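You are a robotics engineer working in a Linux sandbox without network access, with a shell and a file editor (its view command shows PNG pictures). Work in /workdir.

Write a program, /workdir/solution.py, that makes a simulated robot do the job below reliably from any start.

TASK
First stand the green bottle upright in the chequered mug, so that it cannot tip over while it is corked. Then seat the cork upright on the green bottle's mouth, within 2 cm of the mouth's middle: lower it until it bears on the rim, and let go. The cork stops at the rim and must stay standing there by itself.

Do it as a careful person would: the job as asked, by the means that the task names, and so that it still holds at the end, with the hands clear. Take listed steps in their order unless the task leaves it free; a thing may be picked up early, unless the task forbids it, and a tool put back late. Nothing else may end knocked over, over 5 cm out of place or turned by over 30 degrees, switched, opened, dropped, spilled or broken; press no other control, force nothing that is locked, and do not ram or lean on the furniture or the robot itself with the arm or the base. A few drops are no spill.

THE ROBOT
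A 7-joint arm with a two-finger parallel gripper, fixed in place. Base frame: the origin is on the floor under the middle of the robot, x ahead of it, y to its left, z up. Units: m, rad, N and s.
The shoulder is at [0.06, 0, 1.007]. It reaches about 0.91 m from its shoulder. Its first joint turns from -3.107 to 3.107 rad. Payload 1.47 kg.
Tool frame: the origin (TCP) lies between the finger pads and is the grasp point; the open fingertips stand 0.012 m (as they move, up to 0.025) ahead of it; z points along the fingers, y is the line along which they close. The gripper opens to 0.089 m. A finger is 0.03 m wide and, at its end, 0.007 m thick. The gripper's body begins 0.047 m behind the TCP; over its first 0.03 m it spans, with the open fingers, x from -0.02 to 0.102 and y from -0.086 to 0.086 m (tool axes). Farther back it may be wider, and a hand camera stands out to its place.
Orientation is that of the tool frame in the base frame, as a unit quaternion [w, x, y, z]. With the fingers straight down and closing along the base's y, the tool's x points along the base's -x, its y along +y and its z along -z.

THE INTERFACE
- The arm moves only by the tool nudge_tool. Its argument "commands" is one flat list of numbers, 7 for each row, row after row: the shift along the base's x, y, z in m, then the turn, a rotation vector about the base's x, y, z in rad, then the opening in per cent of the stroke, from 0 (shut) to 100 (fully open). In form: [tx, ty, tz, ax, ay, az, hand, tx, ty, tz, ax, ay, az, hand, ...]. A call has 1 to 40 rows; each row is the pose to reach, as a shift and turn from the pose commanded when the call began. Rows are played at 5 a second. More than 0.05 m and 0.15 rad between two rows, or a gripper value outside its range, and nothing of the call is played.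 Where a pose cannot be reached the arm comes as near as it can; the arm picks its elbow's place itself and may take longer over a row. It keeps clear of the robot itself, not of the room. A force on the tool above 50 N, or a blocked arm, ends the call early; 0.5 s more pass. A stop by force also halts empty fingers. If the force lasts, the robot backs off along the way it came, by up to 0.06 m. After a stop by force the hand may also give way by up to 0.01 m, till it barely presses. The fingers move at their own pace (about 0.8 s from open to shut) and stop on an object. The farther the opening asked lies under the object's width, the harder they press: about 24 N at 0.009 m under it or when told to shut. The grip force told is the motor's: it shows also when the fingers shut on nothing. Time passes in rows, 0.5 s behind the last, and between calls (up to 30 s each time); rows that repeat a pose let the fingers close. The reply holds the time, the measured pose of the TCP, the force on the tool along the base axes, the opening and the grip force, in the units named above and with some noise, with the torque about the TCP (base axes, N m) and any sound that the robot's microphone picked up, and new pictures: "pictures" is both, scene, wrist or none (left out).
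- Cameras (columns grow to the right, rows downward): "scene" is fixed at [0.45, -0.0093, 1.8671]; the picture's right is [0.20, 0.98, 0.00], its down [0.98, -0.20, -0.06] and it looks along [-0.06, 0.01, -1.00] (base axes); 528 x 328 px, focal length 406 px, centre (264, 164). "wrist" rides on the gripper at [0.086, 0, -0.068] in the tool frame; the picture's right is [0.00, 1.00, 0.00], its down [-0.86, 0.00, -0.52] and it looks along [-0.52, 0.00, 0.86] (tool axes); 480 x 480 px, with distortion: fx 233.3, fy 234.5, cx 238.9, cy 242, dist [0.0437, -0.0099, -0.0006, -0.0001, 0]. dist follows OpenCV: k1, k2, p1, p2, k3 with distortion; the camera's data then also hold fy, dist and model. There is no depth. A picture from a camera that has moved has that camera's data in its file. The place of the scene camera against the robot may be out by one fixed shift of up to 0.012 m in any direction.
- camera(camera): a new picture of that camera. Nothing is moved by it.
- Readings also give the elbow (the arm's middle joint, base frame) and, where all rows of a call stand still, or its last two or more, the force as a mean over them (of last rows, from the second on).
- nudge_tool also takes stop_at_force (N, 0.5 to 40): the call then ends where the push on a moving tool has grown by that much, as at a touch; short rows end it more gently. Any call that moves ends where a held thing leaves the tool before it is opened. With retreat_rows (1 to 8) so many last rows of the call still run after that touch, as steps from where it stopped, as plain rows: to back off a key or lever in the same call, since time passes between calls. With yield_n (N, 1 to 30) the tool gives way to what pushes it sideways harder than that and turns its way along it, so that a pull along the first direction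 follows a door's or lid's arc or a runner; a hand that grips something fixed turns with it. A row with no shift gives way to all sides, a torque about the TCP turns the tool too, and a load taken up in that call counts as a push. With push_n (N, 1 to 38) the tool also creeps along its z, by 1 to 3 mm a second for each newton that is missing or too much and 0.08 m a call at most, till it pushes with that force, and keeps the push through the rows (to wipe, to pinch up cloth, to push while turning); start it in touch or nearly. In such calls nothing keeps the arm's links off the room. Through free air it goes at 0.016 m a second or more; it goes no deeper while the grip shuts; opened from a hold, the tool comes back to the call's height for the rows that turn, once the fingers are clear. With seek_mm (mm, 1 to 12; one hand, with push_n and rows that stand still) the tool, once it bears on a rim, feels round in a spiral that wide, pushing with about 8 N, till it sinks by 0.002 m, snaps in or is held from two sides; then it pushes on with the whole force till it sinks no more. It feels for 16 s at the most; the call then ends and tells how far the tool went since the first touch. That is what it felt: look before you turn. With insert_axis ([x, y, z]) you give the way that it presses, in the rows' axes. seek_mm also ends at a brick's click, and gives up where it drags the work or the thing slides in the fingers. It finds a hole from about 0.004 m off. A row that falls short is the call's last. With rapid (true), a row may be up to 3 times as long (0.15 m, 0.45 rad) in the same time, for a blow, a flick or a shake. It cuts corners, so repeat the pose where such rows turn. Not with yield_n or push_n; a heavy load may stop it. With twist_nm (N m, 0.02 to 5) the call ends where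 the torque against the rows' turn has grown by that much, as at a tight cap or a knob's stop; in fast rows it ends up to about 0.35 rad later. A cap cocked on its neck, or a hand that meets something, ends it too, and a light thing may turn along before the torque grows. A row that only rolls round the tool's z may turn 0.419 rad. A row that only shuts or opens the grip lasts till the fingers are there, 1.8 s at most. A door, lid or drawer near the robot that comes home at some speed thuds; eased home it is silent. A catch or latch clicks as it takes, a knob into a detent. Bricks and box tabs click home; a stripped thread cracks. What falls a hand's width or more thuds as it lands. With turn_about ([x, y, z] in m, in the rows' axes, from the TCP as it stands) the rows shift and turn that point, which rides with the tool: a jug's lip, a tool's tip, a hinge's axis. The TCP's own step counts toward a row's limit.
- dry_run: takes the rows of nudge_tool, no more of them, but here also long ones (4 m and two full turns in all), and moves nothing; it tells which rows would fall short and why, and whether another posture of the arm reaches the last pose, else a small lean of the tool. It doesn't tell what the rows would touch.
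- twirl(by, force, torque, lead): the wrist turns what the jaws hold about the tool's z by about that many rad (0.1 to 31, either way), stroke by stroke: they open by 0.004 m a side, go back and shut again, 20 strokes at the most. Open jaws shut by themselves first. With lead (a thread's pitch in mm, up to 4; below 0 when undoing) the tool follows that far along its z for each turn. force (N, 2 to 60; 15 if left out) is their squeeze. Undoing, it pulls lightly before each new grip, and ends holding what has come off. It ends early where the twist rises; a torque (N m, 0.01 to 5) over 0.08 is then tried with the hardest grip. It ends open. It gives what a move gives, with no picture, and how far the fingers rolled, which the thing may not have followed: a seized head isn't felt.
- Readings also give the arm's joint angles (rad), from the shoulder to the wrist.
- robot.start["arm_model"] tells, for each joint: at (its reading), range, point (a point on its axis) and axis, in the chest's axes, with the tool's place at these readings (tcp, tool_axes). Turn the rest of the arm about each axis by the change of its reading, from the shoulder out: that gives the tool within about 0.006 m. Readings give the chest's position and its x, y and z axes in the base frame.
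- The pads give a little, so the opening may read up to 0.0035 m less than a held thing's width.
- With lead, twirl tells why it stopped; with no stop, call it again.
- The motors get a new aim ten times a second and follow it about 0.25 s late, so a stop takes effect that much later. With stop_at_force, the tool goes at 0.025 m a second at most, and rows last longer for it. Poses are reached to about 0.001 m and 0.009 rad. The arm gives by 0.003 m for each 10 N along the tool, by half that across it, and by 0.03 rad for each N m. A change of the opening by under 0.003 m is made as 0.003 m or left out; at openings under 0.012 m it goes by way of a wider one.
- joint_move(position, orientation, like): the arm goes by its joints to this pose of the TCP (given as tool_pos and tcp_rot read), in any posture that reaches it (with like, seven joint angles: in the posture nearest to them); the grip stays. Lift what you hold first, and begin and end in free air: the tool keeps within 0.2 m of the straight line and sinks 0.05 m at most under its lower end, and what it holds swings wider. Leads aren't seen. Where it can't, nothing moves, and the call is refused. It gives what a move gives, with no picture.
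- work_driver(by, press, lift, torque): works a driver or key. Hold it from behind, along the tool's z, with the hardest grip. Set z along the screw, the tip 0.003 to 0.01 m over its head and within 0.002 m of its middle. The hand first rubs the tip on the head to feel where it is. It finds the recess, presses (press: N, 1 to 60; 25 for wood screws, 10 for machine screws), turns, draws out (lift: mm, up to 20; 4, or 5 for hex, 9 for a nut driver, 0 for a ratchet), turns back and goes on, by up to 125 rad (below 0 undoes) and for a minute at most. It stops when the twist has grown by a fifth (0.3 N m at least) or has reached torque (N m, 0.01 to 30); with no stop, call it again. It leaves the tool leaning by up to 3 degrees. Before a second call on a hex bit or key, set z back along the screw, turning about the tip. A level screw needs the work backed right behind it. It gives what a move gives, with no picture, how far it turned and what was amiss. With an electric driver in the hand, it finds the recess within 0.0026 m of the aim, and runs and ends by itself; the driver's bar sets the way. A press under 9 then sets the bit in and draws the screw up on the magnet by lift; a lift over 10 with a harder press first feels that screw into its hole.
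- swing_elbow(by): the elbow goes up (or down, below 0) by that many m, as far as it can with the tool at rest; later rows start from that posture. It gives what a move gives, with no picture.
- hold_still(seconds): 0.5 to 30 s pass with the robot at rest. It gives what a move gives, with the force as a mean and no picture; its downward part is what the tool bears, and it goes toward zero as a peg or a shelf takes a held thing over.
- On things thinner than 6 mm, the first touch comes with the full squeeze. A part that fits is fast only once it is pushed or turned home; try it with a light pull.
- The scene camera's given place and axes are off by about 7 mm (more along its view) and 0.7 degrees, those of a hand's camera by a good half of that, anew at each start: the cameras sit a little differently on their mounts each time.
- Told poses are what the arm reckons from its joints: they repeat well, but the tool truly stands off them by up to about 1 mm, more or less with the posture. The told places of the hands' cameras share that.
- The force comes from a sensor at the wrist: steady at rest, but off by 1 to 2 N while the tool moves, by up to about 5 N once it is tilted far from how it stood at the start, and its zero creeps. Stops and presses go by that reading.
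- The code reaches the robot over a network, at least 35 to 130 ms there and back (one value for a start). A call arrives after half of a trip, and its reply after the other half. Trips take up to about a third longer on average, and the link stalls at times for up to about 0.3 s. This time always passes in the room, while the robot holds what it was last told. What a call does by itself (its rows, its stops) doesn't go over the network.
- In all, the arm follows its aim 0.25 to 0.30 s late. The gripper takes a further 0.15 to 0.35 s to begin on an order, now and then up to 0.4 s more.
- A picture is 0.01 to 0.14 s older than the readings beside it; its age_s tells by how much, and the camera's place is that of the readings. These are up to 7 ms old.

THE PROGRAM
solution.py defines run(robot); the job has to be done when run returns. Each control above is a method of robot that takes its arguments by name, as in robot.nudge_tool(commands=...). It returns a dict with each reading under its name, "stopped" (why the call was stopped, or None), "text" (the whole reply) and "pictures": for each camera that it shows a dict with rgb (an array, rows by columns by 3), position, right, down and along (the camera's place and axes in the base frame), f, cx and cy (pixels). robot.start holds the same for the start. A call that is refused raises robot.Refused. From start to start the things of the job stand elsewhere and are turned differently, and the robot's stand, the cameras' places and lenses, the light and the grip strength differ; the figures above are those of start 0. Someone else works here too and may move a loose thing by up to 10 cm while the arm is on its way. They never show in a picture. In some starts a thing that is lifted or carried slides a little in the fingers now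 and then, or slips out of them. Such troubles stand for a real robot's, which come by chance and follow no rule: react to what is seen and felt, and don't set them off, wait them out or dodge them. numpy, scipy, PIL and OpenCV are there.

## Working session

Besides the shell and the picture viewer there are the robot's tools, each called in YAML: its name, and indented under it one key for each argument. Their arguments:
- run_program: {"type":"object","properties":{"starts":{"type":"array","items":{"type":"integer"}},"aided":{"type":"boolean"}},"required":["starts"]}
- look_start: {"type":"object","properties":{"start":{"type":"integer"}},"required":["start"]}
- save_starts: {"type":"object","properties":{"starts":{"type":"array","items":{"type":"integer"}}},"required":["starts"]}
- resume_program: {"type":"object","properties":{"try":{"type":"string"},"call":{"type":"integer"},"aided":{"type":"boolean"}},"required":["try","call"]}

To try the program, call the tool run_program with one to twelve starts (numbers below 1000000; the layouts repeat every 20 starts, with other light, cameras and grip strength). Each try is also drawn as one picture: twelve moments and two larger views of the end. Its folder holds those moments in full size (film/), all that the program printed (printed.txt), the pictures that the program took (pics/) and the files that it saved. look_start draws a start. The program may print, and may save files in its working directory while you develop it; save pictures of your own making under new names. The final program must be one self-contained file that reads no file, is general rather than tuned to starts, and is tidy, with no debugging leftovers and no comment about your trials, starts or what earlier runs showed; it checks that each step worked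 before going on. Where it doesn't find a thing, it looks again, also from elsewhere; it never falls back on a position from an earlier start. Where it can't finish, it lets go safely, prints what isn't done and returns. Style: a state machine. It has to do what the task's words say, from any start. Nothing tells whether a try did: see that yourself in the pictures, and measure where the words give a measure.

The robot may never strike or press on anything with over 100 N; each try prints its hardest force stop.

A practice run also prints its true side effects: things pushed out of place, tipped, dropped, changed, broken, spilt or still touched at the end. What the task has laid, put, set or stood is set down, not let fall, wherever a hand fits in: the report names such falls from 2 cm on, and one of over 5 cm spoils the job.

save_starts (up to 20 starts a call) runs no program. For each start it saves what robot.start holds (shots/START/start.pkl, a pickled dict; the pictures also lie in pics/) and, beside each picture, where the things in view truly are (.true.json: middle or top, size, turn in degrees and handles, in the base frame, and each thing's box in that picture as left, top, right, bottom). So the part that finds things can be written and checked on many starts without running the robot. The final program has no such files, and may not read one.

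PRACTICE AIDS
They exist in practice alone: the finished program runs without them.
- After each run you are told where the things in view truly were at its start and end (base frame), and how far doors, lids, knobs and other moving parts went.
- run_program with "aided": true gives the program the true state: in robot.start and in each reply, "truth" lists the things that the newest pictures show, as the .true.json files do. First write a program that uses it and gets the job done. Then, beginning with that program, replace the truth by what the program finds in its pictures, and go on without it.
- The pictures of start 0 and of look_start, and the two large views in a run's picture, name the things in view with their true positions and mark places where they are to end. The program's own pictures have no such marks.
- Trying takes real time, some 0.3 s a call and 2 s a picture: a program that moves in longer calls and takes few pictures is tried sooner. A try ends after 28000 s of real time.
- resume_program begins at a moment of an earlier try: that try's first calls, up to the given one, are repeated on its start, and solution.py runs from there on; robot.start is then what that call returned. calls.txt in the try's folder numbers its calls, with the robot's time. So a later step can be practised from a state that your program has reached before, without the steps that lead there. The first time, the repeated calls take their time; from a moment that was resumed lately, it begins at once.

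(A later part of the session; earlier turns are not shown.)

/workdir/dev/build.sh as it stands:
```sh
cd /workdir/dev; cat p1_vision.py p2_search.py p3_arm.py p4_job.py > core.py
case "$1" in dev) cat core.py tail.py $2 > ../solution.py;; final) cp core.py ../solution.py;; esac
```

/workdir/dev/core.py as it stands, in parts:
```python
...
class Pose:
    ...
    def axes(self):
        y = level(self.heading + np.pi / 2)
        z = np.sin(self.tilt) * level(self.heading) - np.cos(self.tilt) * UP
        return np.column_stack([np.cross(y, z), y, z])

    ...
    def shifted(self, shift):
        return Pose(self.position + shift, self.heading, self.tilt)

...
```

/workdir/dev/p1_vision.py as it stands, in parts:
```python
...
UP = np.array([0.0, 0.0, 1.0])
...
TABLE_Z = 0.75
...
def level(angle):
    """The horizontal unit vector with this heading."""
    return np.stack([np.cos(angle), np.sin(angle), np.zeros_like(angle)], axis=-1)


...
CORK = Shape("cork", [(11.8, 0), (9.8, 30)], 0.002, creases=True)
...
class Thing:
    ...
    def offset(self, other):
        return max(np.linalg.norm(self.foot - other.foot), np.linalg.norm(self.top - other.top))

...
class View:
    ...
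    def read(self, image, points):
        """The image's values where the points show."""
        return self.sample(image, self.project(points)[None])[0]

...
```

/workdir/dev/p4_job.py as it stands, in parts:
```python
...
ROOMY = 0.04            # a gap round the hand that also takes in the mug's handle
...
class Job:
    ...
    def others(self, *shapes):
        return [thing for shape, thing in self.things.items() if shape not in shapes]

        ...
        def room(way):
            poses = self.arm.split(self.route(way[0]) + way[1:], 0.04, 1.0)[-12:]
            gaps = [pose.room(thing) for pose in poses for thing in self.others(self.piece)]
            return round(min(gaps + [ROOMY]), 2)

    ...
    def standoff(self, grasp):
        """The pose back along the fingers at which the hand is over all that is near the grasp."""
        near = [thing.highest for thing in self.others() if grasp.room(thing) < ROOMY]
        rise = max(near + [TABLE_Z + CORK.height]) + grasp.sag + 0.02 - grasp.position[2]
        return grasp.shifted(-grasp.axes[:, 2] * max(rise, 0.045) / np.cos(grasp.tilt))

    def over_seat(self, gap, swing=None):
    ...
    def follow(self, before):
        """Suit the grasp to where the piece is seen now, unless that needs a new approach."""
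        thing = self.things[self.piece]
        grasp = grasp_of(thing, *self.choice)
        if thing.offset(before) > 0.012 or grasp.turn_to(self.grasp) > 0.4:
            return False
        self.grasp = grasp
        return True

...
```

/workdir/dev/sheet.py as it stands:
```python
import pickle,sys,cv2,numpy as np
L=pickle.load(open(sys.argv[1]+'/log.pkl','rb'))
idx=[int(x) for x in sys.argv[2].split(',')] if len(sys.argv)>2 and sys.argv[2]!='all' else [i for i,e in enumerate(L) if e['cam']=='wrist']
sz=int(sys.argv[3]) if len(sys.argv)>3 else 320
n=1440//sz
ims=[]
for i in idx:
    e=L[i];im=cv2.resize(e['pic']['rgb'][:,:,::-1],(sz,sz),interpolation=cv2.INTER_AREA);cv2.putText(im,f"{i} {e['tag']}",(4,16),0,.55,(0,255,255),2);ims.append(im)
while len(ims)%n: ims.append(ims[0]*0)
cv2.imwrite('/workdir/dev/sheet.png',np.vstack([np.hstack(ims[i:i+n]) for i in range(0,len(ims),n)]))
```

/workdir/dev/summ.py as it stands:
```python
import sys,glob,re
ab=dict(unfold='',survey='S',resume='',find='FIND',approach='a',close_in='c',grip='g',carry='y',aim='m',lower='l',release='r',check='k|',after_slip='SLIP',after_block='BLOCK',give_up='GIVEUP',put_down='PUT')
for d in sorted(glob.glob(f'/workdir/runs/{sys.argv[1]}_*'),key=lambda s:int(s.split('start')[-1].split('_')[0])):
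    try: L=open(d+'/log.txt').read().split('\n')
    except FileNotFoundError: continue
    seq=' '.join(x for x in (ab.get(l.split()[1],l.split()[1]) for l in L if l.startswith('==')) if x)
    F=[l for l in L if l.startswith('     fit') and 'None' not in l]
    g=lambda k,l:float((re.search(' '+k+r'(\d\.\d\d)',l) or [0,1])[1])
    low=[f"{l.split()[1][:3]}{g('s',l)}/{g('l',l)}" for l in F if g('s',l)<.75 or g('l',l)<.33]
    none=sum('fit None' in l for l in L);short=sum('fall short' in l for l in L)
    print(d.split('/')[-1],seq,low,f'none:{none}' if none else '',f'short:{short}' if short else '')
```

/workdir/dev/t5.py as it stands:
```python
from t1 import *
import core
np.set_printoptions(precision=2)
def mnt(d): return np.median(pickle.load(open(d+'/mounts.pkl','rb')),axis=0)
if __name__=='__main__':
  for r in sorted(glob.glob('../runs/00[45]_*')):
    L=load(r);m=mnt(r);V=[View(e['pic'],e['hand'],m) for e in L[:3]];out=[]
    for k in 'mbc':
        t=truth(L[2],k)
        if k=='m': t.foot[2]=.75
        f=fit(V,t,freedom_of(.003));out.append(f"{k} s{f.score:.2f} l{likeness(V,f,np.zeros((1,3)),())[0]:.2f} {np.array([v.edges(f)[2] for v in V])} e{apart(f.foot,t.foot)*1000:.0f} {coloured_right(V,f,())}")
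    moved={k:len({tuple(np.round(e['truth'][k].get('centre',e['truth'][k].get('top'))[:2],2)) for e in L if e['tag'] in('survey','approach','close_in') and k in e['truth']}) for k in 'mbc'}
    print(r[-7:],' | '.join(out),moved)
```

```bash
cd /workdir; python3 dev/summ.py 010; head -70 runs/010_start62/log.txt | cut -c1-230
```

```text
010_start60 S a c g y m l r k| a a c g y m l r k| []  
010_start61 S a c c g y m l r k| a c g y m l r k| ['ed0.7/0.7']  
010_start62 S a a a a a a a a a a a a a a a a a a a a a a a a a a a a a a GIVEUP []  
010_start63 S a c g y m l r k| a c g y m l r k| []  
010_start72 S a c g y m l r k| a c g y m l r k| []  
010_start73 S a c g y m l r k| a c g y m l r k| []  
010_start74 S a c g y m l r k| a c g y m l r k| []  
010_start75 S a c g y m l r k| a c g y m l r k| []  
010_start76 S a c g y m l r k| a c g y m l r k| []  
010_start77 S a c g y m l r k| a a a c g y m l r k| ['cor0.87/0.3', 'ed0.7/0.71']  
010_start78 S a c c g y m l r k| a c g y m l r k| []  
010_start79 S a c g y m l r k| a c g y m l r k| []  
== unfold green bottle
  #1 joint_move t6.4 [0.4356, 0.1372, 1.1501] w0.0888 F[-0.2, 0.1, 0.3] q[ 0.3 -0.2  0.1  1.8  0.   1.6  2.6]  
  #2 nudge_tool t7.6 [0.4355, 0.1371, 1.1502] w0.0888 F[-0.3, 0.1, 0.1] q[ 0.3 -0.2  0.1  1.8  0.   1.6  2.6]  
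== survey green bottle
  #3 shot 0 
  #4 nudge_tool t10.1 [0.4515, -0.0839, 1.1499] w0.0888 F[-0.4, 0.0, -0.2] q[ 0.  -0.2 -0.2  1.8 -0.   1.6  2.7]  
  #5 shot 1 
  #6 nudge_tool t12.5 [0.3426, -0.2825, 1.1503] w0.0888 F[-0.4, 0.1, -0.3] q[-0.2 -0.3 -0.5  1.8 -0.1  1.6  2.8]  
  #7 shot 2 
     search chequered mug 0.95 False 3 8 1.2s
     fit ed mug [0.6324 0.0599 0.75  ] ax[0. 0. 1.] s0.92 l0.58 d [ 5.4 -0.1  0. ]
     search green bottle 0.95 False 3 8 0.2s
     fit bottle [ 0.8432 -0.1464  0.75  ] ax[0. 0. 1.] s1.00 l0.70 d [ 3.2 -2.4  0. ]
     search other bottle 0.95 False 3 8 1.1s
     fit bottle [0.8001 0.3506 0.75  ] ax[0. 0. 1.] s1.00 l0.68 d [2.1 2.6 0. ]
     search cork 0.95 False 3 8 1.0s
     fit cork [0.5505 0.3513 0.75  ] ax[0. 0. 1.] s1.00 l0.41 d [-1.5  0.3  0. ]
== resume green bottle
== approach green bottle
  #8 dry every row is in reach
  #9 nudge_tool t21.4 [0.6358, -0.2117, 1.0649] w0.0888 F[0.3, 0.2, 0.2] q[ 0.3  0.1 -0.9  2.   1.4  0.8  1.3]  
  #10 shot 3 
     fit bottle [ 0.8267 -0.1513  0.75  ] ax[0. 0. 1.] s0.95 l0.63 d [-16.5  -4.9   0. ]
== approach green bottle
  #11 dry every row is in reach
  #12 nudge_tool t23.7 [0.7192, -0.1833, 1.0446] w0.0888 F[0.0, 0.1, 0.2] q[ 0.3  0.4 -0.8  1.7  1.3  0.8  1.7]  
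  #13 shot 4 
     fit bottle [ 0.8458 -0.1451  0.75  ] ax[0. 0. 1.] s0.92 l0.65 d [19.1  6.2  0. ]
== approach green bottle
  #14 dry every row is in reach
  #15 nudge_tool t25.7 [0.6378, -0.2112, 1.065] w0.0888 F[0.3, 0.4, 0.0] q[ 0.3  0.1 -0.9  2.   1.5  0.8  1.3]  
  #16 shot 5 
     fit bottle [ 0.8304 -0.1493  0.75  ] ax[0. 0. 1.] s0.95 l0.62 d [-15.4  -4.2   0. ]
== approach green bottle
  #17 dry every row is in reach
  #18 nudge_tool t28.2 [0.7232, -0.1816, 1.0443] w0.0888 F[0.2, 0.2, 0.1] q[ 0.3  0.4 -0.8  1.7  1.3  0.8  1.7]  
  #19 shot 6 
     fit bottle [ 0.8453 -0.1449  0.75  ] ax[0. 0. 1.] s0.94 l0.66 d [15.   4.3  0. ]
== approach green bottle
  #20 dry every row is in reach
  #21 nudge_tool t30.5 [0.6379, -0.2108, 1.0661] w0.0888 F[0.3, 0.5, 0.0] q[ 0.3  0.1 -0.9  2.   1.4  0.8  1.3]  
  #22 shot 7 
     fit bottle [ 0.8269 -0.1503  0.75  ] ax[0. 0. 1.] s0.95 l0.64 d [-18.5  -5.3   0. ]
== approach green bottle
  #23 dry every row is in reach
  #24 nudge_tool t32.5 [0.7202, -0.1829, 1.0439] w0.0888 F[0.4, 0.1, 0.0] q[ 0.3  0.4 -0.9  1.7  1.3  0.8  1.7]  
  #25 shot 8 
     fit bottle [ 0.8445 -0.1452  0.75  ] ax[0. 0. 1.] s0.96 l0.67 d [17.7  5.   0. ]
== approach green bottle
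  #26 dry every row is in reach
  #27 nudge_tool t34.6 [0.6362, -0.2105, 1.0663] w0.0888 F[0.5, 0.3, -0.1] q[ 0.3  0.1 -0.9  2.   1.4  0.8  1.3]  
  #28 shot 9 
     fit bottle [ 0.8299 -0.1492  0.75  ] ax[0. 0. 1.] s0.96 l0.64 d [-14.6  -3.9   0. ]
== approach green bottle
  #29 dry every row is in reach
  #30 nudge_tool t36.9 [0.7231, -0.1825, 1.0437] w0.0888 F[0.2, 0.1, 0.2] q[ 0.3  0.4 -0.9  1.7  1.3  0.8  1.7]  
  #31 shot 10 
     fit bottle [ 0.8453 -0.1449  0.75  ] ax[0. 0. 1.] s0.89 l0.66 d [15.4  4.3  0. ]
== approach green bottle
  #32 dry every row is in reach
  #33 nudge_tool t39.2 [0.6378, -0.2097, 1.0653] w0.0888 F[0.4, 0.1, -0.3] q[ 0.3  0.1 -0.9  2.   1.4  0.8  1.3]  
  #34 shot 11 
     fit bottle [ 0.8275 -0.1502  0.75  ] ax[0. 0. 1.] s0.97 l0.65 d [-17.8  -5.4   0. ]
== approach green bottle
  #35 dry every row is in reach
  #36 nudge_tool t41.4 [0.7201, -0.1838, 1.0446] w0.0888 F[0.3, 0.3, 0.1] q[ 0.3  0.4 -0.8  1.7  1.3  0.8  1.7]  
  #37 shot 12 
     fit bottle [ 0.8445 -0.1452  0.75  ] ax[0. 0. 1.] s0.90 l0.65 d [16.9  5.   0. ]
== approach green bottle
  #38 dry every row is in reach
```

```bash
cd /workdir; python3 dev/sheet.py runs/010_start62 3,4,5 480; cat dev/ov.py; grep -n "fit\|==" runs/010_start77/log.txt | sed -n 20,60p | cut -c1-160;  grep -n "fit\|==" runs/010_start60/log.txt | sed -n 20,50p | cut -c1-160
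```

```text
from t5 import *
def draw(e,m,things,scale=2,crop=(120,40,360,440)):
    v=View(e['pic'],e['hand'],m);im=cv2.resize(e['pic']['rgb'][:,:,::-1],None,fx=scale,fy=scale,interpolation=cv2.INTER_CUBIC)
    im=(255*(im/255.)**.7).astype(np.uint8)
    for t,c in things:
        for p in v.project(v.edges(t)[0]): cv2.circle(im,tuple(int(round((x+.5)*scale-.5)) for x in p),1,c,-1)
    x0,y0,x1,y1=[k*scale for k in crop];return im[y0:y1,x0:x1]
if __name__=='__main__':
    r='../runs/008_start55';L=load(r);m=mnt(r)
    e=L[11];t=truth(e,'b');w=Thing(BOTTLE,np.array([.5993,-.1669,.7806]),np.array([-.071,-.004,.997]))
    cv2.imwrite('z.png',np.hstack([draw(e,m,[],3,(160,40,320,360)),draw(e,m,[(t,(0,0,255))],3,(160,40,320,360)),draw(e,m,[(w,(255,255,0))],3,(160,40,320,360))]))
47:     fit ed mug [0.6301 0.0104 0.75  ] ax[0. 0. 1.] s0.70 l0.71 d [-2.2 -1.5  0. ]
48:== release green bottle
52:== check green bottle
56:     fit bottle [0.6334 0.0143 0.758 ] ax[0. 0. 1.] s0.97 l0.74 d [0.9 0.2 0. ]
57:== resume cork
58:== approach cork
62:     fit cork [0.4994 0.3339 0.75  ] ax[0. 0. 1.] s0.97 l0.70 d [-49.4  31.8   0. ]
63:== approach cork
67:     fit cork [0.4785 0.3472 0.75  ] ax[0. 0. 1.] s0.98 l0.68 d [-20.9  13.2   0. ]
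68:== approach cork
72:     fit cork [0.4784 0.347  0.75  ] ax[0. 0. 1.] s0.92 l0.67 d [-0.1 -0.2  0. ]
73:== close_in cork
76:     fit cork [0.4783 0.3472 0.75  ] ax[0. 0. 1.] s0.97 l0.66 d [-0.1  0.2  0. ]
77:== grip cork
81:     fit cork [0.0128 0.0002 0.0328] ax[-0.37   0.009 -0.929] s1.00 inhand d [ 0.5  0.2 -0. ]
82:== carry cork
86:     fit cork [ 0.0131 -0.0001  0.0321] ax[-0.342  0.008 -0.94 ] s0.98 inhand d [ 0.2 -0.3 -0.7]
87:     fit ed mug [0.63   0.0101 0.75  ] ax[0. 0. 1.] s0.82 l0.71 d [-0.1 -0.3  0. ]
88:     fit bottle [0.6329 0.0142 0.758 ] ax[0. 0. 1.] s0.97 l0.73 d [-0.6 -0.1  0. ]
89:== aim cork
92:     fit cork [ 0.0138 -0.0002  0.0313] ax[-0.336  0.008 -0.942] s0.96 inhand d [ 0.8 -0.1 -0.8]
93:     fit ed mug [0.6304 0.0094 0.75  ] ax[0. 0. 1.] s0.78 l0.68 d [ 0.4 -0.7  0. ]
94:     fit bottle [0.6325 0.0137 0.758 ] ax[0. 0. 1.] s0.99 l0.73 d [-0.4 -0.5  0. ]
95:== lower cork
98:     fit cork [ 0.0144 -0.0003  0.0306] ax[-0.328  0.007 -0.945] s0.97 inhand d [ 0.5 -0.  -0.7]
99:     fit ed mug [0.6306 0.0094 0.75  ] ax[0. 0. 1.] s0.78 l0.64 d [ 0.2 -0.   0. ]
100:     fit bottle [0.633  0.0138 0.758 ] ax[0. 0. 1.] s0.97 l0.71 d [0.4 0.2 0. ]
101:== release cork
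105:== check cork
109:     fit cork [0.6336 0.0146 0.983 ] ax[0. 0. 1.] s0.99 l0.64 d [1.9 1.5 0. ]
44:== lower green bottle
48:     fit bottle [ 0.0741 -0.0004  0.1856] ax[-0.358  0.002 -0.934] s0.98 inhand d [-0.4  0.6  0.1]
49:     fit ed mug [0.6313 0.1099 0.75  ] ax[0. 0. 1.] s0.84 l0.67 d [-0.2 -0.8  0. ]
50:== release green bottle
54:== check green bottle
58:     fit bottle [0.6309 0.1091 0.758 ] ax[0. 0. 1.] s0.99 l0.81 d [-1.6 -1.2  0. ]
59:== resume cork
60:== approach cork
64:     fit cork [0.4834 0.3904 0.75  ] ax[0. 0. 1.] s1.00 l0.75 d [-71.4 -13.4   0. ]
65:== approach cork
69:     fit cork [0.475  0.3895 0.75  ] ax[0. 0. 1.] s1.00 l0.75 d [-8.3 -0.9  0. ]
70:== close_in cork
73:     fit cork [0.4746 0.3889 0.75  ] ax[0. 0. 1.] s1.00 l0.68 d [-0.4 -0.6  0. ]
74:== grip cork
78:     fit cork [ 0.0118 -0.0003  0.0344] ax[-0.368  0.002 -0.93 ] s0.95 inhand d [-0.6 -0.3  1.5]
79:== carry cork
83:     fit cork [ 0.0121 -0.0001  0.0333] ax[-0.354 -0.002 -0.935] s0.98 inhand d [ 0.3  0.2 -1.1]
84:     fit ed mug [0.6316 0.1106 0.75  ] ax[0. 0. 1.] s0.98 l0.71 d [0.3 0.7 0. ]
85:     fit bottle [0.6309 0.1094 0.758 ] ax[0. 0. 1.] s1.00 l0.70 d [-0.1  0.3  0. ]
86:== aim cork
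89:     fit cork [ 0.0123 -0.0002  0.0335] ax[-0.349 -0.003 -0.937] s1.00 inhand d [ 0.3 -0.1  0.2]
90:     fit ed mug [0.6315 0.1105 0.75  ] ax[0. 0. 1.] s0.98 l0.72 d [-0.  -0.1  0. ]
91:     fit bottle [0.6307 0.1091 0.758 ] ax[0. 0. 1.] s0.97 l0.72 d [-0.2 -0.3  0. ]
92:== lower cork
95:     fit cork [ 0.0124 -0.0003  0.033 ] ax[-0.351 -0.002 -0.936] s0.94 inhand d [ 0.1 -0.1 -0.5]
96:     fit ed mug [0.6316 0.1104 0.75  ] ax[0. 0. 1.] s0.97 l0.72 d [ 0.1 -0.2  0. ]
97:     fit bottle [0.6313 0.1092 0.758 ] ax[0. 0. 1.] s0.98 l0.74 d [0.6 0.1 0. ]
98:== release cork
102:== check cork
106:     fit cork [0.6315 0.1092 0.983 ] ax[0. 0. 1.] s0.83 l0.51 d [0.5 0.4 0. ]
```

View /workdir/dev/sheet.png

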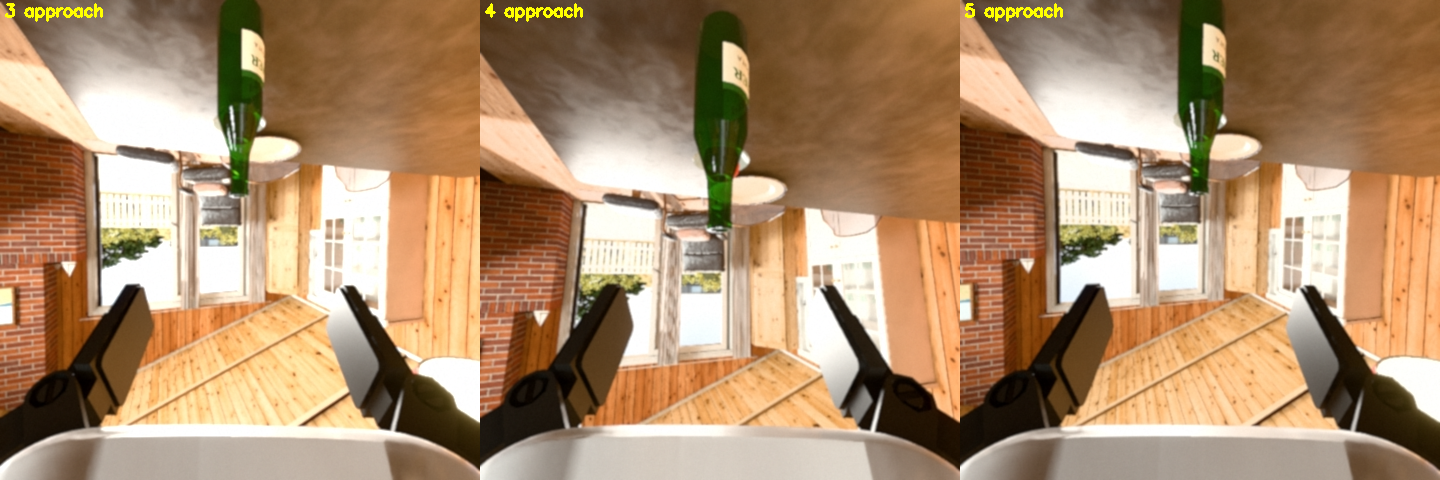

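```bash
cd /workdir/dev; python3 - <<'E'
def sub(f, pairs):
    s=open(f).read()
    for a,b in pairs:
        assert s.count(a)==1,(f,a,s.count(a))
        s=s.replace(a,b)
    open(f,'w').write(s)
sub('p4_job.py',[
('''        """The pose back along the fingers at which the hand is over all that is near the grasp."""
        near = [thing.highest for thing in self.others() if grasp.room(thing) < ROOMY]
        rise = max(near + [TABLE_Z + CORK.height]) + grasp.sag + 0.02 - grasp.position[2]
        return grasp.shifted(-grasp.axes[:, 2] * max(rise, 0.045) / np.cos(grasp.tilt))
''','''        """The pose a little back along the fingers, and over all that is near the grasp."""
        near = [thing.highest for thing in self.others() if grasp.room(thing) < ROOMY]
        rise = max(near + [TABLE_Z + CORK.height]) + grasp.sag + 0.02 - grasp.position[2]
        rise = max(rise, 0.045)
        back = np.clip(rise * np.tan(grasp.tilt), -0.07, 0.07)
        return grasp.shifted(rise * UP - back * level(grasp.heading))
'''),
("if thing.offset(before) > 0.012 or","if thing.offset(before) > 0.02 or"),
])
E
sh build.sh dev
```

```text
(no output)
```

run_program:
  starts: [62,82,102,81,64,65,66,67,68,69,70,71]

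```text
start 62: the program ran to its end; ended at 120 s after 71 calls; force stops 0; side effects: none; picture: runs/011_start62/film.png
truly, at the start (base frame, m): deposit bottle middle [0.842, -0.147, 0.862], turned -162.0 degrees; table mug top [0.63, 0.06, 0.758], turned -75.0 degrees; bottle cork middle [0.55, 0.35, 0.765], turned -90.0 degrees
truly, at the end (base frame, m): deposit bottle middle [0.633, 0.059, 0.87], turned -142.0 degrees; bottle cork middle [0.633, 0.06, 0.998], turned -120.0 degrees; chequered mug middle [0.635, 0.042, 0.802], turned -75.0 degrees; place mat middle [0.596, 0.073, 0.751], turned -90.0 degrees; deposit bottle middle [0.8, 0.35, 0.862], turned -90.0 degrees
The green bottle has slipped out of the fingers.
The green bottle stands in the mug and the cork stands on its mouth.

start 82: the program ran to its end; ended at 87 s after 55 calls; force stops 0; side effects: none; picture: runs/011_start82/film.png
truly, at the start (base frame, m): deposit bottle middle [0.842, -0.147, 0.862], turned -162.0 degrees; table mug top [0.63, 0.06, 0.758], turned -75.0 degrees; bottle cork middle [0.55, 0.35, 0.765], turned -90.0 degrees
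truly, at the end (base frame, m): deposit bottle middle [0.633, 0.063, 0.87], turned -145.0 degrees; bottle cork middle [0.633, 0.064, 0.998], turned -123.0 degrees; chequered mug middle [0.635, 0.042, 0.802], turned -75.0 degrees; place mat middle [0.596, 0.073, 0.751], turned -90.0 degrees; deposit bottle middle [0.8, 0.35, 0.862], turned -90.0 degrees
The green bottle stands in the mug and the cork stands on its mouth.

start 102: the program ran to its end; ended at 84 s after 52 calls; force stops 0; side effects: none; picture: runs/011_start102/film.png
truly, at the start (base frame, m): deposit bottle middle [0.842, -0.147, 0.862], turned -162.0 degrees; table mug top [0.63, 0.06, 0.758], turned -75.0 degrees; bottle cork middle [0.55, 0.35, 0.765], turned -90.0 degrees
truly, at the end (base frame, m): deposit bottle middle [0.636, 0.06, 0.87], turned -140.0 degrees; bottle cork middle [0.637, 0.061, 0.998], turned -120.0 degrees; chequered mug middle [0.635, 0.042, 0.802], turned -75.0 degrees; place mat middle [0.596, 0.074, 0.751], turned -90.0 degrees; deposit bottle middle [0.8, 0.35, 0.862], turned -90.0 degrees
The green bottle stands in the mug and the cork stands on its mouth.

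start 81: the program ran to its end; ended at 120 s after 74 calls; force stops 0; side effects: none; picture: runs/011_start81/film.png
truly, at the start (base frame, m): deposit bottle middle [0.802, -0.232, 0.862], turned -111.0 degrees; table mug top [0.58, 0.01, 0.758], turned -75.0 degrees; bottle cork middle [0.5, 0.3, 0.765], turned -90.0 degrees
truly, at the end (base frame, m): deposit bottle middle [0.584, 0.008, 0.87], turned -93.0 degrees; bottle cork middle [0.584, 0.008, 0.998], turned -121.0 degrees; chequered mug middle [0.585, -0.008, 0.802], turned -75.0 degrees; deposit bottle middle [0.75, 0.3, 0.862], turned -90.0 degrees; place mat middle [0.546, 0.023, 0.751], turned -90.0 degrees
The cork has slipped out of the fingers.
The green bottle stands in the mug and the cork stands on its mouth.

start 64: the program ran to its end; ended at 103 s after 70 calls; force stops 0; side effects: none; picture: runs/011_start64/film.png
truly, at the start (base frame, m): deposit bottle middle [0.749, -0.338, 0.862], turned -69.0 degrees; table mug top [0.58, 0.06, 0.758], turned -75.0 degrees; bottle cork middle [0.5, 0.35, 0.765], turned -90.0 degrees
truly, at the end (base frame, m): deposit bottle middle [0.582, 0.058, 0.87], turned -28.0 degrees; bottle cork middle [0.581, 0.058, 0.998], turned -122.0 degrees; chequered mug middle [0.585, 0.042, 0.802], turned -75.0 degrees; place mat middle [0.546, 0.073, 0.751], turned -90.0 degrees; deposit bottle middle [0.75, 0.35, 0.862], turned -90.0 degrees
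The green bottle stands in the mug and the cork stands on its mouth.

start 65: the program ran to its end; ended at 73 s after 50 calls; force stops 0; side effects: none; picture: runs/011_start65/film.png
truly, at the start (base frame, m): deposit bottle middle [0.446, -0.249, 0.862], turned -152.0 degrees; table mug top [0.58, 0.06, 0.758], turned -75.0 degrees; bottle cork middle [0.5, 0.35, 0.765], turned -90.0 degrees
truly, at the end (base frame, m): deposit bottle middle [0.578, 0.059, 0.87], turned -113.0 degrees; bottle cork middle [0.579, 0.059, 0.998], turned -120.0 degrees; chequered mug middle [0.585, 0.042, 0.802], turned -75.0 degrees; place mat middle [0.546, 0.073, 0.751], turned -90.0 degrees; deposit bottle middle [0.75, 0.35, 0.862], turned -90.0 degrees
The green bottle stands in the mug and the cork stands on its mouth.

start 66: the program ran to its end; ended at 76 s after 50 calls; force stops 0; side effects: none; picture: runs/011_start66/film.png
truly, at the start (base frame, m): deposit bottle middle [0.816, -0.1, 0.862], turned 131.0 degrees; table mug top [0.63, 0.06, 0.758], turned -75.0 degrees; bottle cork middle [0.55, 0.35, 0.765], turned -90.0 degrees
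truly, at the end (base frame, m): deposit bottle middle [0.632, 0.056, 0.87], turned 148.0 degrees; bottle cork middle [0.631, 0.056, 0.998], turned -120.0 degrees; chequered mug middle [0.635, 0.042, 0.802], turned -75.0 degrees; place mat middle [0.596, 0.073, 0.751], turned -90.0 degrees; deposit bottle middle [0.8, 0.35, 0.862], turned -90.0 degrees
The green bottle stands in the mug and the cork stands on its mouth.

start 67: the program ran to its end; ended at 70 s after 50 calls; force stops 0; side effects: none; picture: runs/011_start67/film.png
truly, at the start (base frame, m): deposit bottle middle [0.538, -0.259, 0.862], turned 40.0 degrees; table mug top [0.58, 0.01, 0.758], turned -75.0 degrees; bottle cork middle [0.5, 0.3, 0.765], turned -90.0 degrees; chequered mug middle [0.585, -0.008, 0.802], turned -75.0 degrees
truly, at the end (base frame, m): deposit bottle middle [0.58, 0.008, 0.87], turned 70.0 degrees; bottle cork middle [0.58, 0.008, 0.998], turned -124.0 degrees; chequered mug middle [0.585, -0.008, 0.802], turned -75.0 degrees; deposit bottle middle [0.75, 0.3, 0.862], turned -90.0 degrees; place mat middle [0.546, 0.023, 0.751], turned -90.0 degrees
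The green bottle stands in the mug and the cork stands on its mouth.

start 68: the program ran to its end; ended at 71 s after 50 calls; force stops 0; side effects: none; picture: runs/011_start68/film.png
truly, at the start (base frame, m): deposit bottle middle [0.462, -0.331, 0.862], turned -137.0 degrees; table mug top [0.58, 0.06, 0.758], turned -75.0 degrees; bottle cork middle [0.5, 0.35, 0.765], turned -90.0 degrees
truly, at the end (base frame, m): deposit bottle middle [0.581, 0.056, 0.87], turned -91.0 degrees; bottle cork middle [0.581, 0.057, 0.998], turned -122.0 degrees; chequered mug middle [0.585, 0.042, 0.802], turned -75.0 degrees; place mat middle [0.546, 0.073, 0.751], turned -90.0 degrees; deposit bottle middle [0.75, 0.35, 0.862], turned -90.0 degrees
The green bottle stands in the mug and the cork stands on its mouth.

start 69: the program ran to its end; ended at 109 s after 71 calls; force stops 0; side effects: none; picture: runs/011_start69/film.png
truly, at the start (base frame, m): deposit bottle middle [0.38, -0.305, 0.862], turned -126.0 degrees; table mug top [0.53, 0.01, 0.758], turned -75.0 degrees; bottle cork middle [0.45, 0.3, 0.765], turned -90.0 degrees; chequered mug middle [0.535, -0.008, 0.802], turned -75.0 degrees
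truly, at the end (base frame, m): deposit bottle middle [0.529, 0.009, 0.87], turned -85.0 degrees; bottle cork middle [0.53, 0.009, 0.998], turned -126.0 degrees; chequered mug middle [0.535, -0.008, 0.802], turned -75.0 degrees; deposit bottle middle [0.7, 0.3, 0.862], turned -90.0 degrees; place mat middle [0.496, 0.023, 0.751], turned -90.0 degrees
The cork has slipped out of the fingers.
The green bottle stands in the mug and the cork stands on its mouth.

start 70: the program ran to its end; ended at 78 s after 50 calls; force stops 0; side effects: none; picture: runs/011_start70/film.png
truly, at the start (base frame, m): deposit bottle middle [0.662, -0.219, 0.862], turned 8.0 degrees; table mug top [0.58, 0.06, 0.758], turned -75.0 degrees; bottle cork middle [0.5, 0.35, 0.765], turned -90.0 degrees
truly, at the end (base frame, m): deposit bottle middle [0.58, 0.058, 0.87], turned 41.0 degrees; bottle cork middle [0.579, 0.057, 0.998], turned -121.0 degrees; chequered mug middle [0.585, 0.042, 0.802], turned -75.0 degrees; place mat middle [0.546, 0.073, 0.751], turned -90.0 degrees; deposit bottle middle [0.75, 0.35, 0.862], turned -90.0 degrees
The green bottle stands in the mug and the cork stands on its mouth.

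start 71: the program ran to its end; ended at 73 s after 50 calls; force stops 0; side effects: none; picture: runs/011_start71/film.png
truly, at the start (base frame, m): deposit bottle middle [0.54, -0.242, 0.862], turned 112.0 degrees; table mug top [0.58, 0.11, 0.758], turned -75.0 degrees; bottle cork middle [0.5, 0.4, 0.765], turned -90.0 degrees
truly, at the end (base frame, m): deposit bottle middle [0.58, 0.11, 0.87], turned 151.0 degrees; bottle cork middle [0.579, 0.11, 0.998], turned -120.0 degrees; chequered mug middle [0.585, 0.092, 0.802], turned -75.0 degrees; place mat middle [0.546, 0.123, 0.751], turned -90.0 degrees; deposit bottle middle [0.75, 0.4, 0.862], turned -90.0 degrees
The green bottle stands in the mug and the cork stands on its mouth.
```

```bash
cd /workdir; python3 dev/summ.py 011; sed -n 17,110p runs/011_start62/log.txt | cut -c1-200
```

```text
011_start62 S a c g y SLIP FIND a c g y m l r k| a c g y m l r k| []  
011_start64 S a c c g y m l r a c g y m l r k| a c g y m l r k| []  
011_start65 S a c g y m l r k| a c g y m l r k| []  
011_start66 S a c g y m l r k| a c g y m l r k| []  
011_start67 S a c g y m l r k| a c g y m l r k| []  
011_start68 S a c g y m l r k| a c g y m l r k| []  
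011_start69 S a c g y m l r k| a c g y SLIP FIND a c g y m l r k| []  
011_start70 S a c g y m l r k| a c g y m l r k| []  
011_start71 S a c g y m l r k| a c g y m l r k| []  
011_start81 S a c g y m l r k| a c g SLIP FIND a a a c g y m l r k| ['ed0.74/0.72']  
011_start82 S a c c g y m l r k| a a c g y m l r k| []  
011_start102 S a c c g y m l r k| a c g y m l r k| ['cor0.85/0.32']  
     fit cork [0.5512 0.3512 0.75  ] ax[0. 0. 1.] s1.00 l0.40 d [-0.8  0.2  0. ]
== resume green bottle
== approach green bottle
  #8 dry every row is in reach
  #9 nudge_tool t21.3 [0.7758, -0.1682, 1.066] w0.0888 F[0.5, 0.3, 0.3] q[-0.1  0.4 -0.3  1.6  1.4  0.6  1.5]  
  #10 shot 3 
     fit bottle [ 0.8417 -0.1468  0.75  ] ax[0. 0. 1.] s0.96 l0.66 d [-0.1  0.3  0. ]
== close_in green bottle
  #11 nudge_tool t27.6 [0.8418, -0.1466, 0.9501] w0.0888 F[0.1, 0.1, 0.1] q[-0.1  0.8 -0.2  1.3  1.6  0.6  1.4]  
  #12 shot 4 
     fit bottle [ 0.8428 -0.147   0.75  ] ax[0. 0. 1.] s0.99 l0.72 d [ 1.1 -0.2  0. ]
== grip green bottle
  #13 nudge_tool t29.8 [0.8414, -0.1462, 0.95] w0.0278 F[0.5, -0.3, 0.7] q[-0.1  0.8 -0.2  1.3  1.6  0.6  1.4]  
  #14 nudge_tool t31.2 [0.8413, -0.1465, 0.9797] w0.0278 F[0.2, 0.3, -2.3] q[-0.1  0.7 -0.2  1.3  1.6  0.6  1.4]  
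  #15 shot 5 
     fit bottle [ 0.1788 -0.      0.0937] ax[-0.885  0.002 -0.466] s0.97 inhand d [ 2.1 -0.  -0.1]
== carry green bottle
  #16 dry every row is in reach
  #17 nudge_tool t33.0 [0.8274, -0.1409, 1.0745] w0.0 F[0.1, 0.2, 0.2] q[-0.   0.6 -0.3  1.3  1.4  0.6  1.7] stopped in row 4: the held thing left the tool; the commanded pose is  
== after_slip green bottle
  #18 nudge_tool t36.6 [0.5792, 0.057, 1.1006] w0.0 F[-0.4, 0.6, 0.2] q[ 0.5  0.2 -0.5  1.5  0.1  1.5  2.6]  
  #19 nudge_tool t38.8 [0.5793, 0.0568, 1.1007] w0.0888 F[-0.3, 0.2, -0.1] q[ 0.5  0.2 -0.5  1.5  0.1  1.5  2.6]  
== resume green bottle
== find green bottle
  #20 dry every row is in reach
  #21 nudge_tool t39.8 [0.5785, 0.0577, 1.0997] w0.0888 F[-0.1, 0.1, 0.0] q[ 0.5  0.2 -0.5  1.5  0.1  1.5  2.6]  
  #22 shot 6 
  #23 dry every row is in reach
  #24 nudge_tool t42.1 [0.4441, -0.0697, 1.0995] w0.0888 F[-0.9, 0.2, 0.0] q[ 0.4 -0.3 -0.5  2.  -0.2  1.5  2.8]  
  #25 shot 7 
  #26 dry every row is in reach
  #27 nudge_tool t44.4 [0.5246, -0.2385, 1.1003] w0.0888 F[-0.7, 0.0, 0.3] q[ 0.2  0.2 -0.8  1.5  0.2  1.5  2.5]  
  #28 shot 8 
     search green bottle 0.25 True 3 10 9.8s
     fit bottle [ 0.8402 -0.1454  0.75  ] ax[0. 0. 1.] s1.00 l0.79 d [ 207.5 -205.1   -8. ]
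== resume green bottle
== approach green bottle
  #29 dry every row is in reach
  #30 nudge_tool t58.3 [0.7736, -0.1662, 1.0436] w0.0888 F[0.2, 0.5, 0.0] q[ 0.   0.5 -0.4  1.5  1.1  0.7  1.8]  
  #31 shot 9 
     fit bottle [ 0.8403 -0.143   0.75  ] ax[0. 0. 1.] s0.93 l0.65 d [0.1 2.5 0. ]
== close_in green bottle
  #32 nudge_tool t65.3 [0.8399, -0.1427, 0.9502] w0.0888 F[0.3, 0.1, 0.0] q[-0.   0.8 -0.3  1.3  1.3  0.6  1.8]  
  #33 shot 10 
     fit bottle [ 0.8404 -0.1431  0.75  ] ax[0. 0. 1.] s0.92 l0.71 d [ 0.1 -0.1  0. ]
== grip green bottle
  #34 nudge_tool t68.8 [0.8399, -0.1427, 0.9503] w0.0278 F[0.2, 0.0, 0.3] q[-0.   0.8 -0.3  1.3  1.3  0.6  1.8]  
  #35 nudge_tool t70.2 [0.8398, -0.1428, 0.9802] w0.0278 F[0.4, 0.2, -2.5] q[-0.   0.8 -0.4  1.2  1.2  0.7  1.8]  
  #36 shot 11 
     fit bottle [0.1563 0.0005 0.1278] ax[-0.768 -0.001 -0.64 ] s0.96 inhand d [ 3.   0.5 -1.2]
== carry green bottle
  #37 dry every row is in reach
  #38 nudge_tool t73.2 [0.6523, -0.0366, 1.0927] w0.0278 F[0.4, 0.3, -2.7] q[ 0.2 -0.  -0.4  2.   1.   0.7  1.7]  
  #39 shot 12 
     fit bottle [ 0.1554 -0.0003  0.1275] ax[-0.769  0.002 -0.639] s0.93 inhand d [-0.9 -0.9 -0.3]
== aim green bottle
  #40 nudge_tool t75.6 [0.6325, 0.0604, 1.0664] w0.0278 F[0.1, 0.5, -2.4] q[ 0.3 -0.1 -0.2  2.2  1.   0.5  1.8]  
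  #41 shot 13 
     fit bottle [ 0.1547 -0.0005  0.1278] ax[-0.769  0.004 -0.639] s0.96 inhand d [-0.7 -0.2  0.4]
== lower green bottle
  #42 nudge_tool t80.3 [0.634, 0.0609, 0.9714] w0.0278 F[0.3, 0.5, -2.3] q[ 0.3  0.1 -0.2  2.2  1.4  0.4  1.4]  
  #43 nudge_tool t82.7 [0.6332, 0.0605, 0.9589] w0.0278 F[0.3, 0.8, -2.2] q[ 0.3  0.1 -0.2  2.2  1.5  0.4  1.3] stopped in row 9: the force on the tool changed by as much as was aske 
  #44 shot 14 
     fit bottle [0.1555 0.0001 0.1278] ax[-0.769  0.001 -0.639] s1.00 inhand d [ 0.8  0.6 -0.1]
     fit ed mug [0.6302 0.0601 0.75  ] ax[0. 0. 1.] s0.79 l0.73 d [-2.5  0.4  0. ]
== release green bottle
  #45 nudge_tool t84.8 [0.6333, 0.0605, 0.9589] w0.0629 F[0.5, 0.4, 0.1] q[ 0.3  0.1 -0.2  2.2  1.5  0.4  1.3]  
  #46 nudge_tool t86.5 [0.5914, 0.0332, 1.0007] w0.0629 F[0.2, 0.2, -0.5] q[ 0.3 -0.1 -0.3  2.3  1.2  0.4  1.5]  
  #47 nudge_tool t88.3 [0.5915, 0.0333, 1.0007] w0.0888 F[0.2, 0.5, -0.4] q[ 0.3 -0.1 -0.3  2.3  1.2  0.4  1.5]  
== check green bottle
  #48 shot 15 
  #49 nudge_tool t92.0 [0.542, 0.2009, 1.0993] w0.0888 F[-0.3, 0.3, 0.1] q[ 0.3  0.2  0.1  1.5 -0.   1.5  2.7]  
  #50 shot 16 
     fit bottle [0.6325 0.0591 0.758 ] ax[0. 0. 1.] s0.97 l0.72 d [ 0.6 -0.6  0. ]
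== resume cork
== approach cork
  #51 dry every row is in reach
  #52 nudge_tool t95.7 [0.5435, 0.3367, 0.8302] w0.0888 F[0.0, 0.2, 0.2] q[0.4 0.4 0.2 2.  0.2 0.4 2.4]  
  #53 shot 17 
     fit cork [0.5502 0.349  0.75  ] ax[0. 0. 1.] s1.00 l0.72 d [-1.  -2.2  0. ]
== close_in cork
  #54 nudge_tool t98.5 [0.5501, 0.3494, 0.7856] w0.0888 F[0.3, 0.1, -0.1] q[0.4 0.5 0.2 2.  0.2 0.3 2.4]  
  #55 shot 18 
     fit cork [0.5503 0.3484 0.75  ] ax[0. 0. 1.] s1.00 l0.71 d [ 0.1 -0.6  0. ]
== grip cork
  #56 nudge_tool t100.7 [0.5499, 0.3493, 0.7857] w0.0218 F[0.2, 0.3, -0.1] q[0.4 0.5 0.2 2.  0.2 0.3 2.4]  
  #57 nudge_tool t102.1 [0.5504, 0.3492, 0.8159] w0.0218 F[0.1, 0.5, 0.3] q[0.4 0.5 0.2 2.  0.2 0.4 2.4]  
  #58 shot 19 
     fit cork [ 0.0125 -0.0002  0.0341] ax[-0.365  0.004 -0.931] s1.00 inhand d [-0.4 -0.2  0.7]
== carry cork
  #59 dry every row is in reach
  #60 nudge_tool t106.9 [0.6317, 0.0588, 1.0591] w0.0218 F[-0.1, 0.7, 0.1] q[ 0.1  0.1 -0.1  1.8  0.2  1.   2.5]  
  #61 shot 20 
     fit cork [ 0.0121 -0.0001  0.0341] ax[-0.366 -0.001 -0.931] s1.00 inhand d [-0.3  0.   0.1]
```

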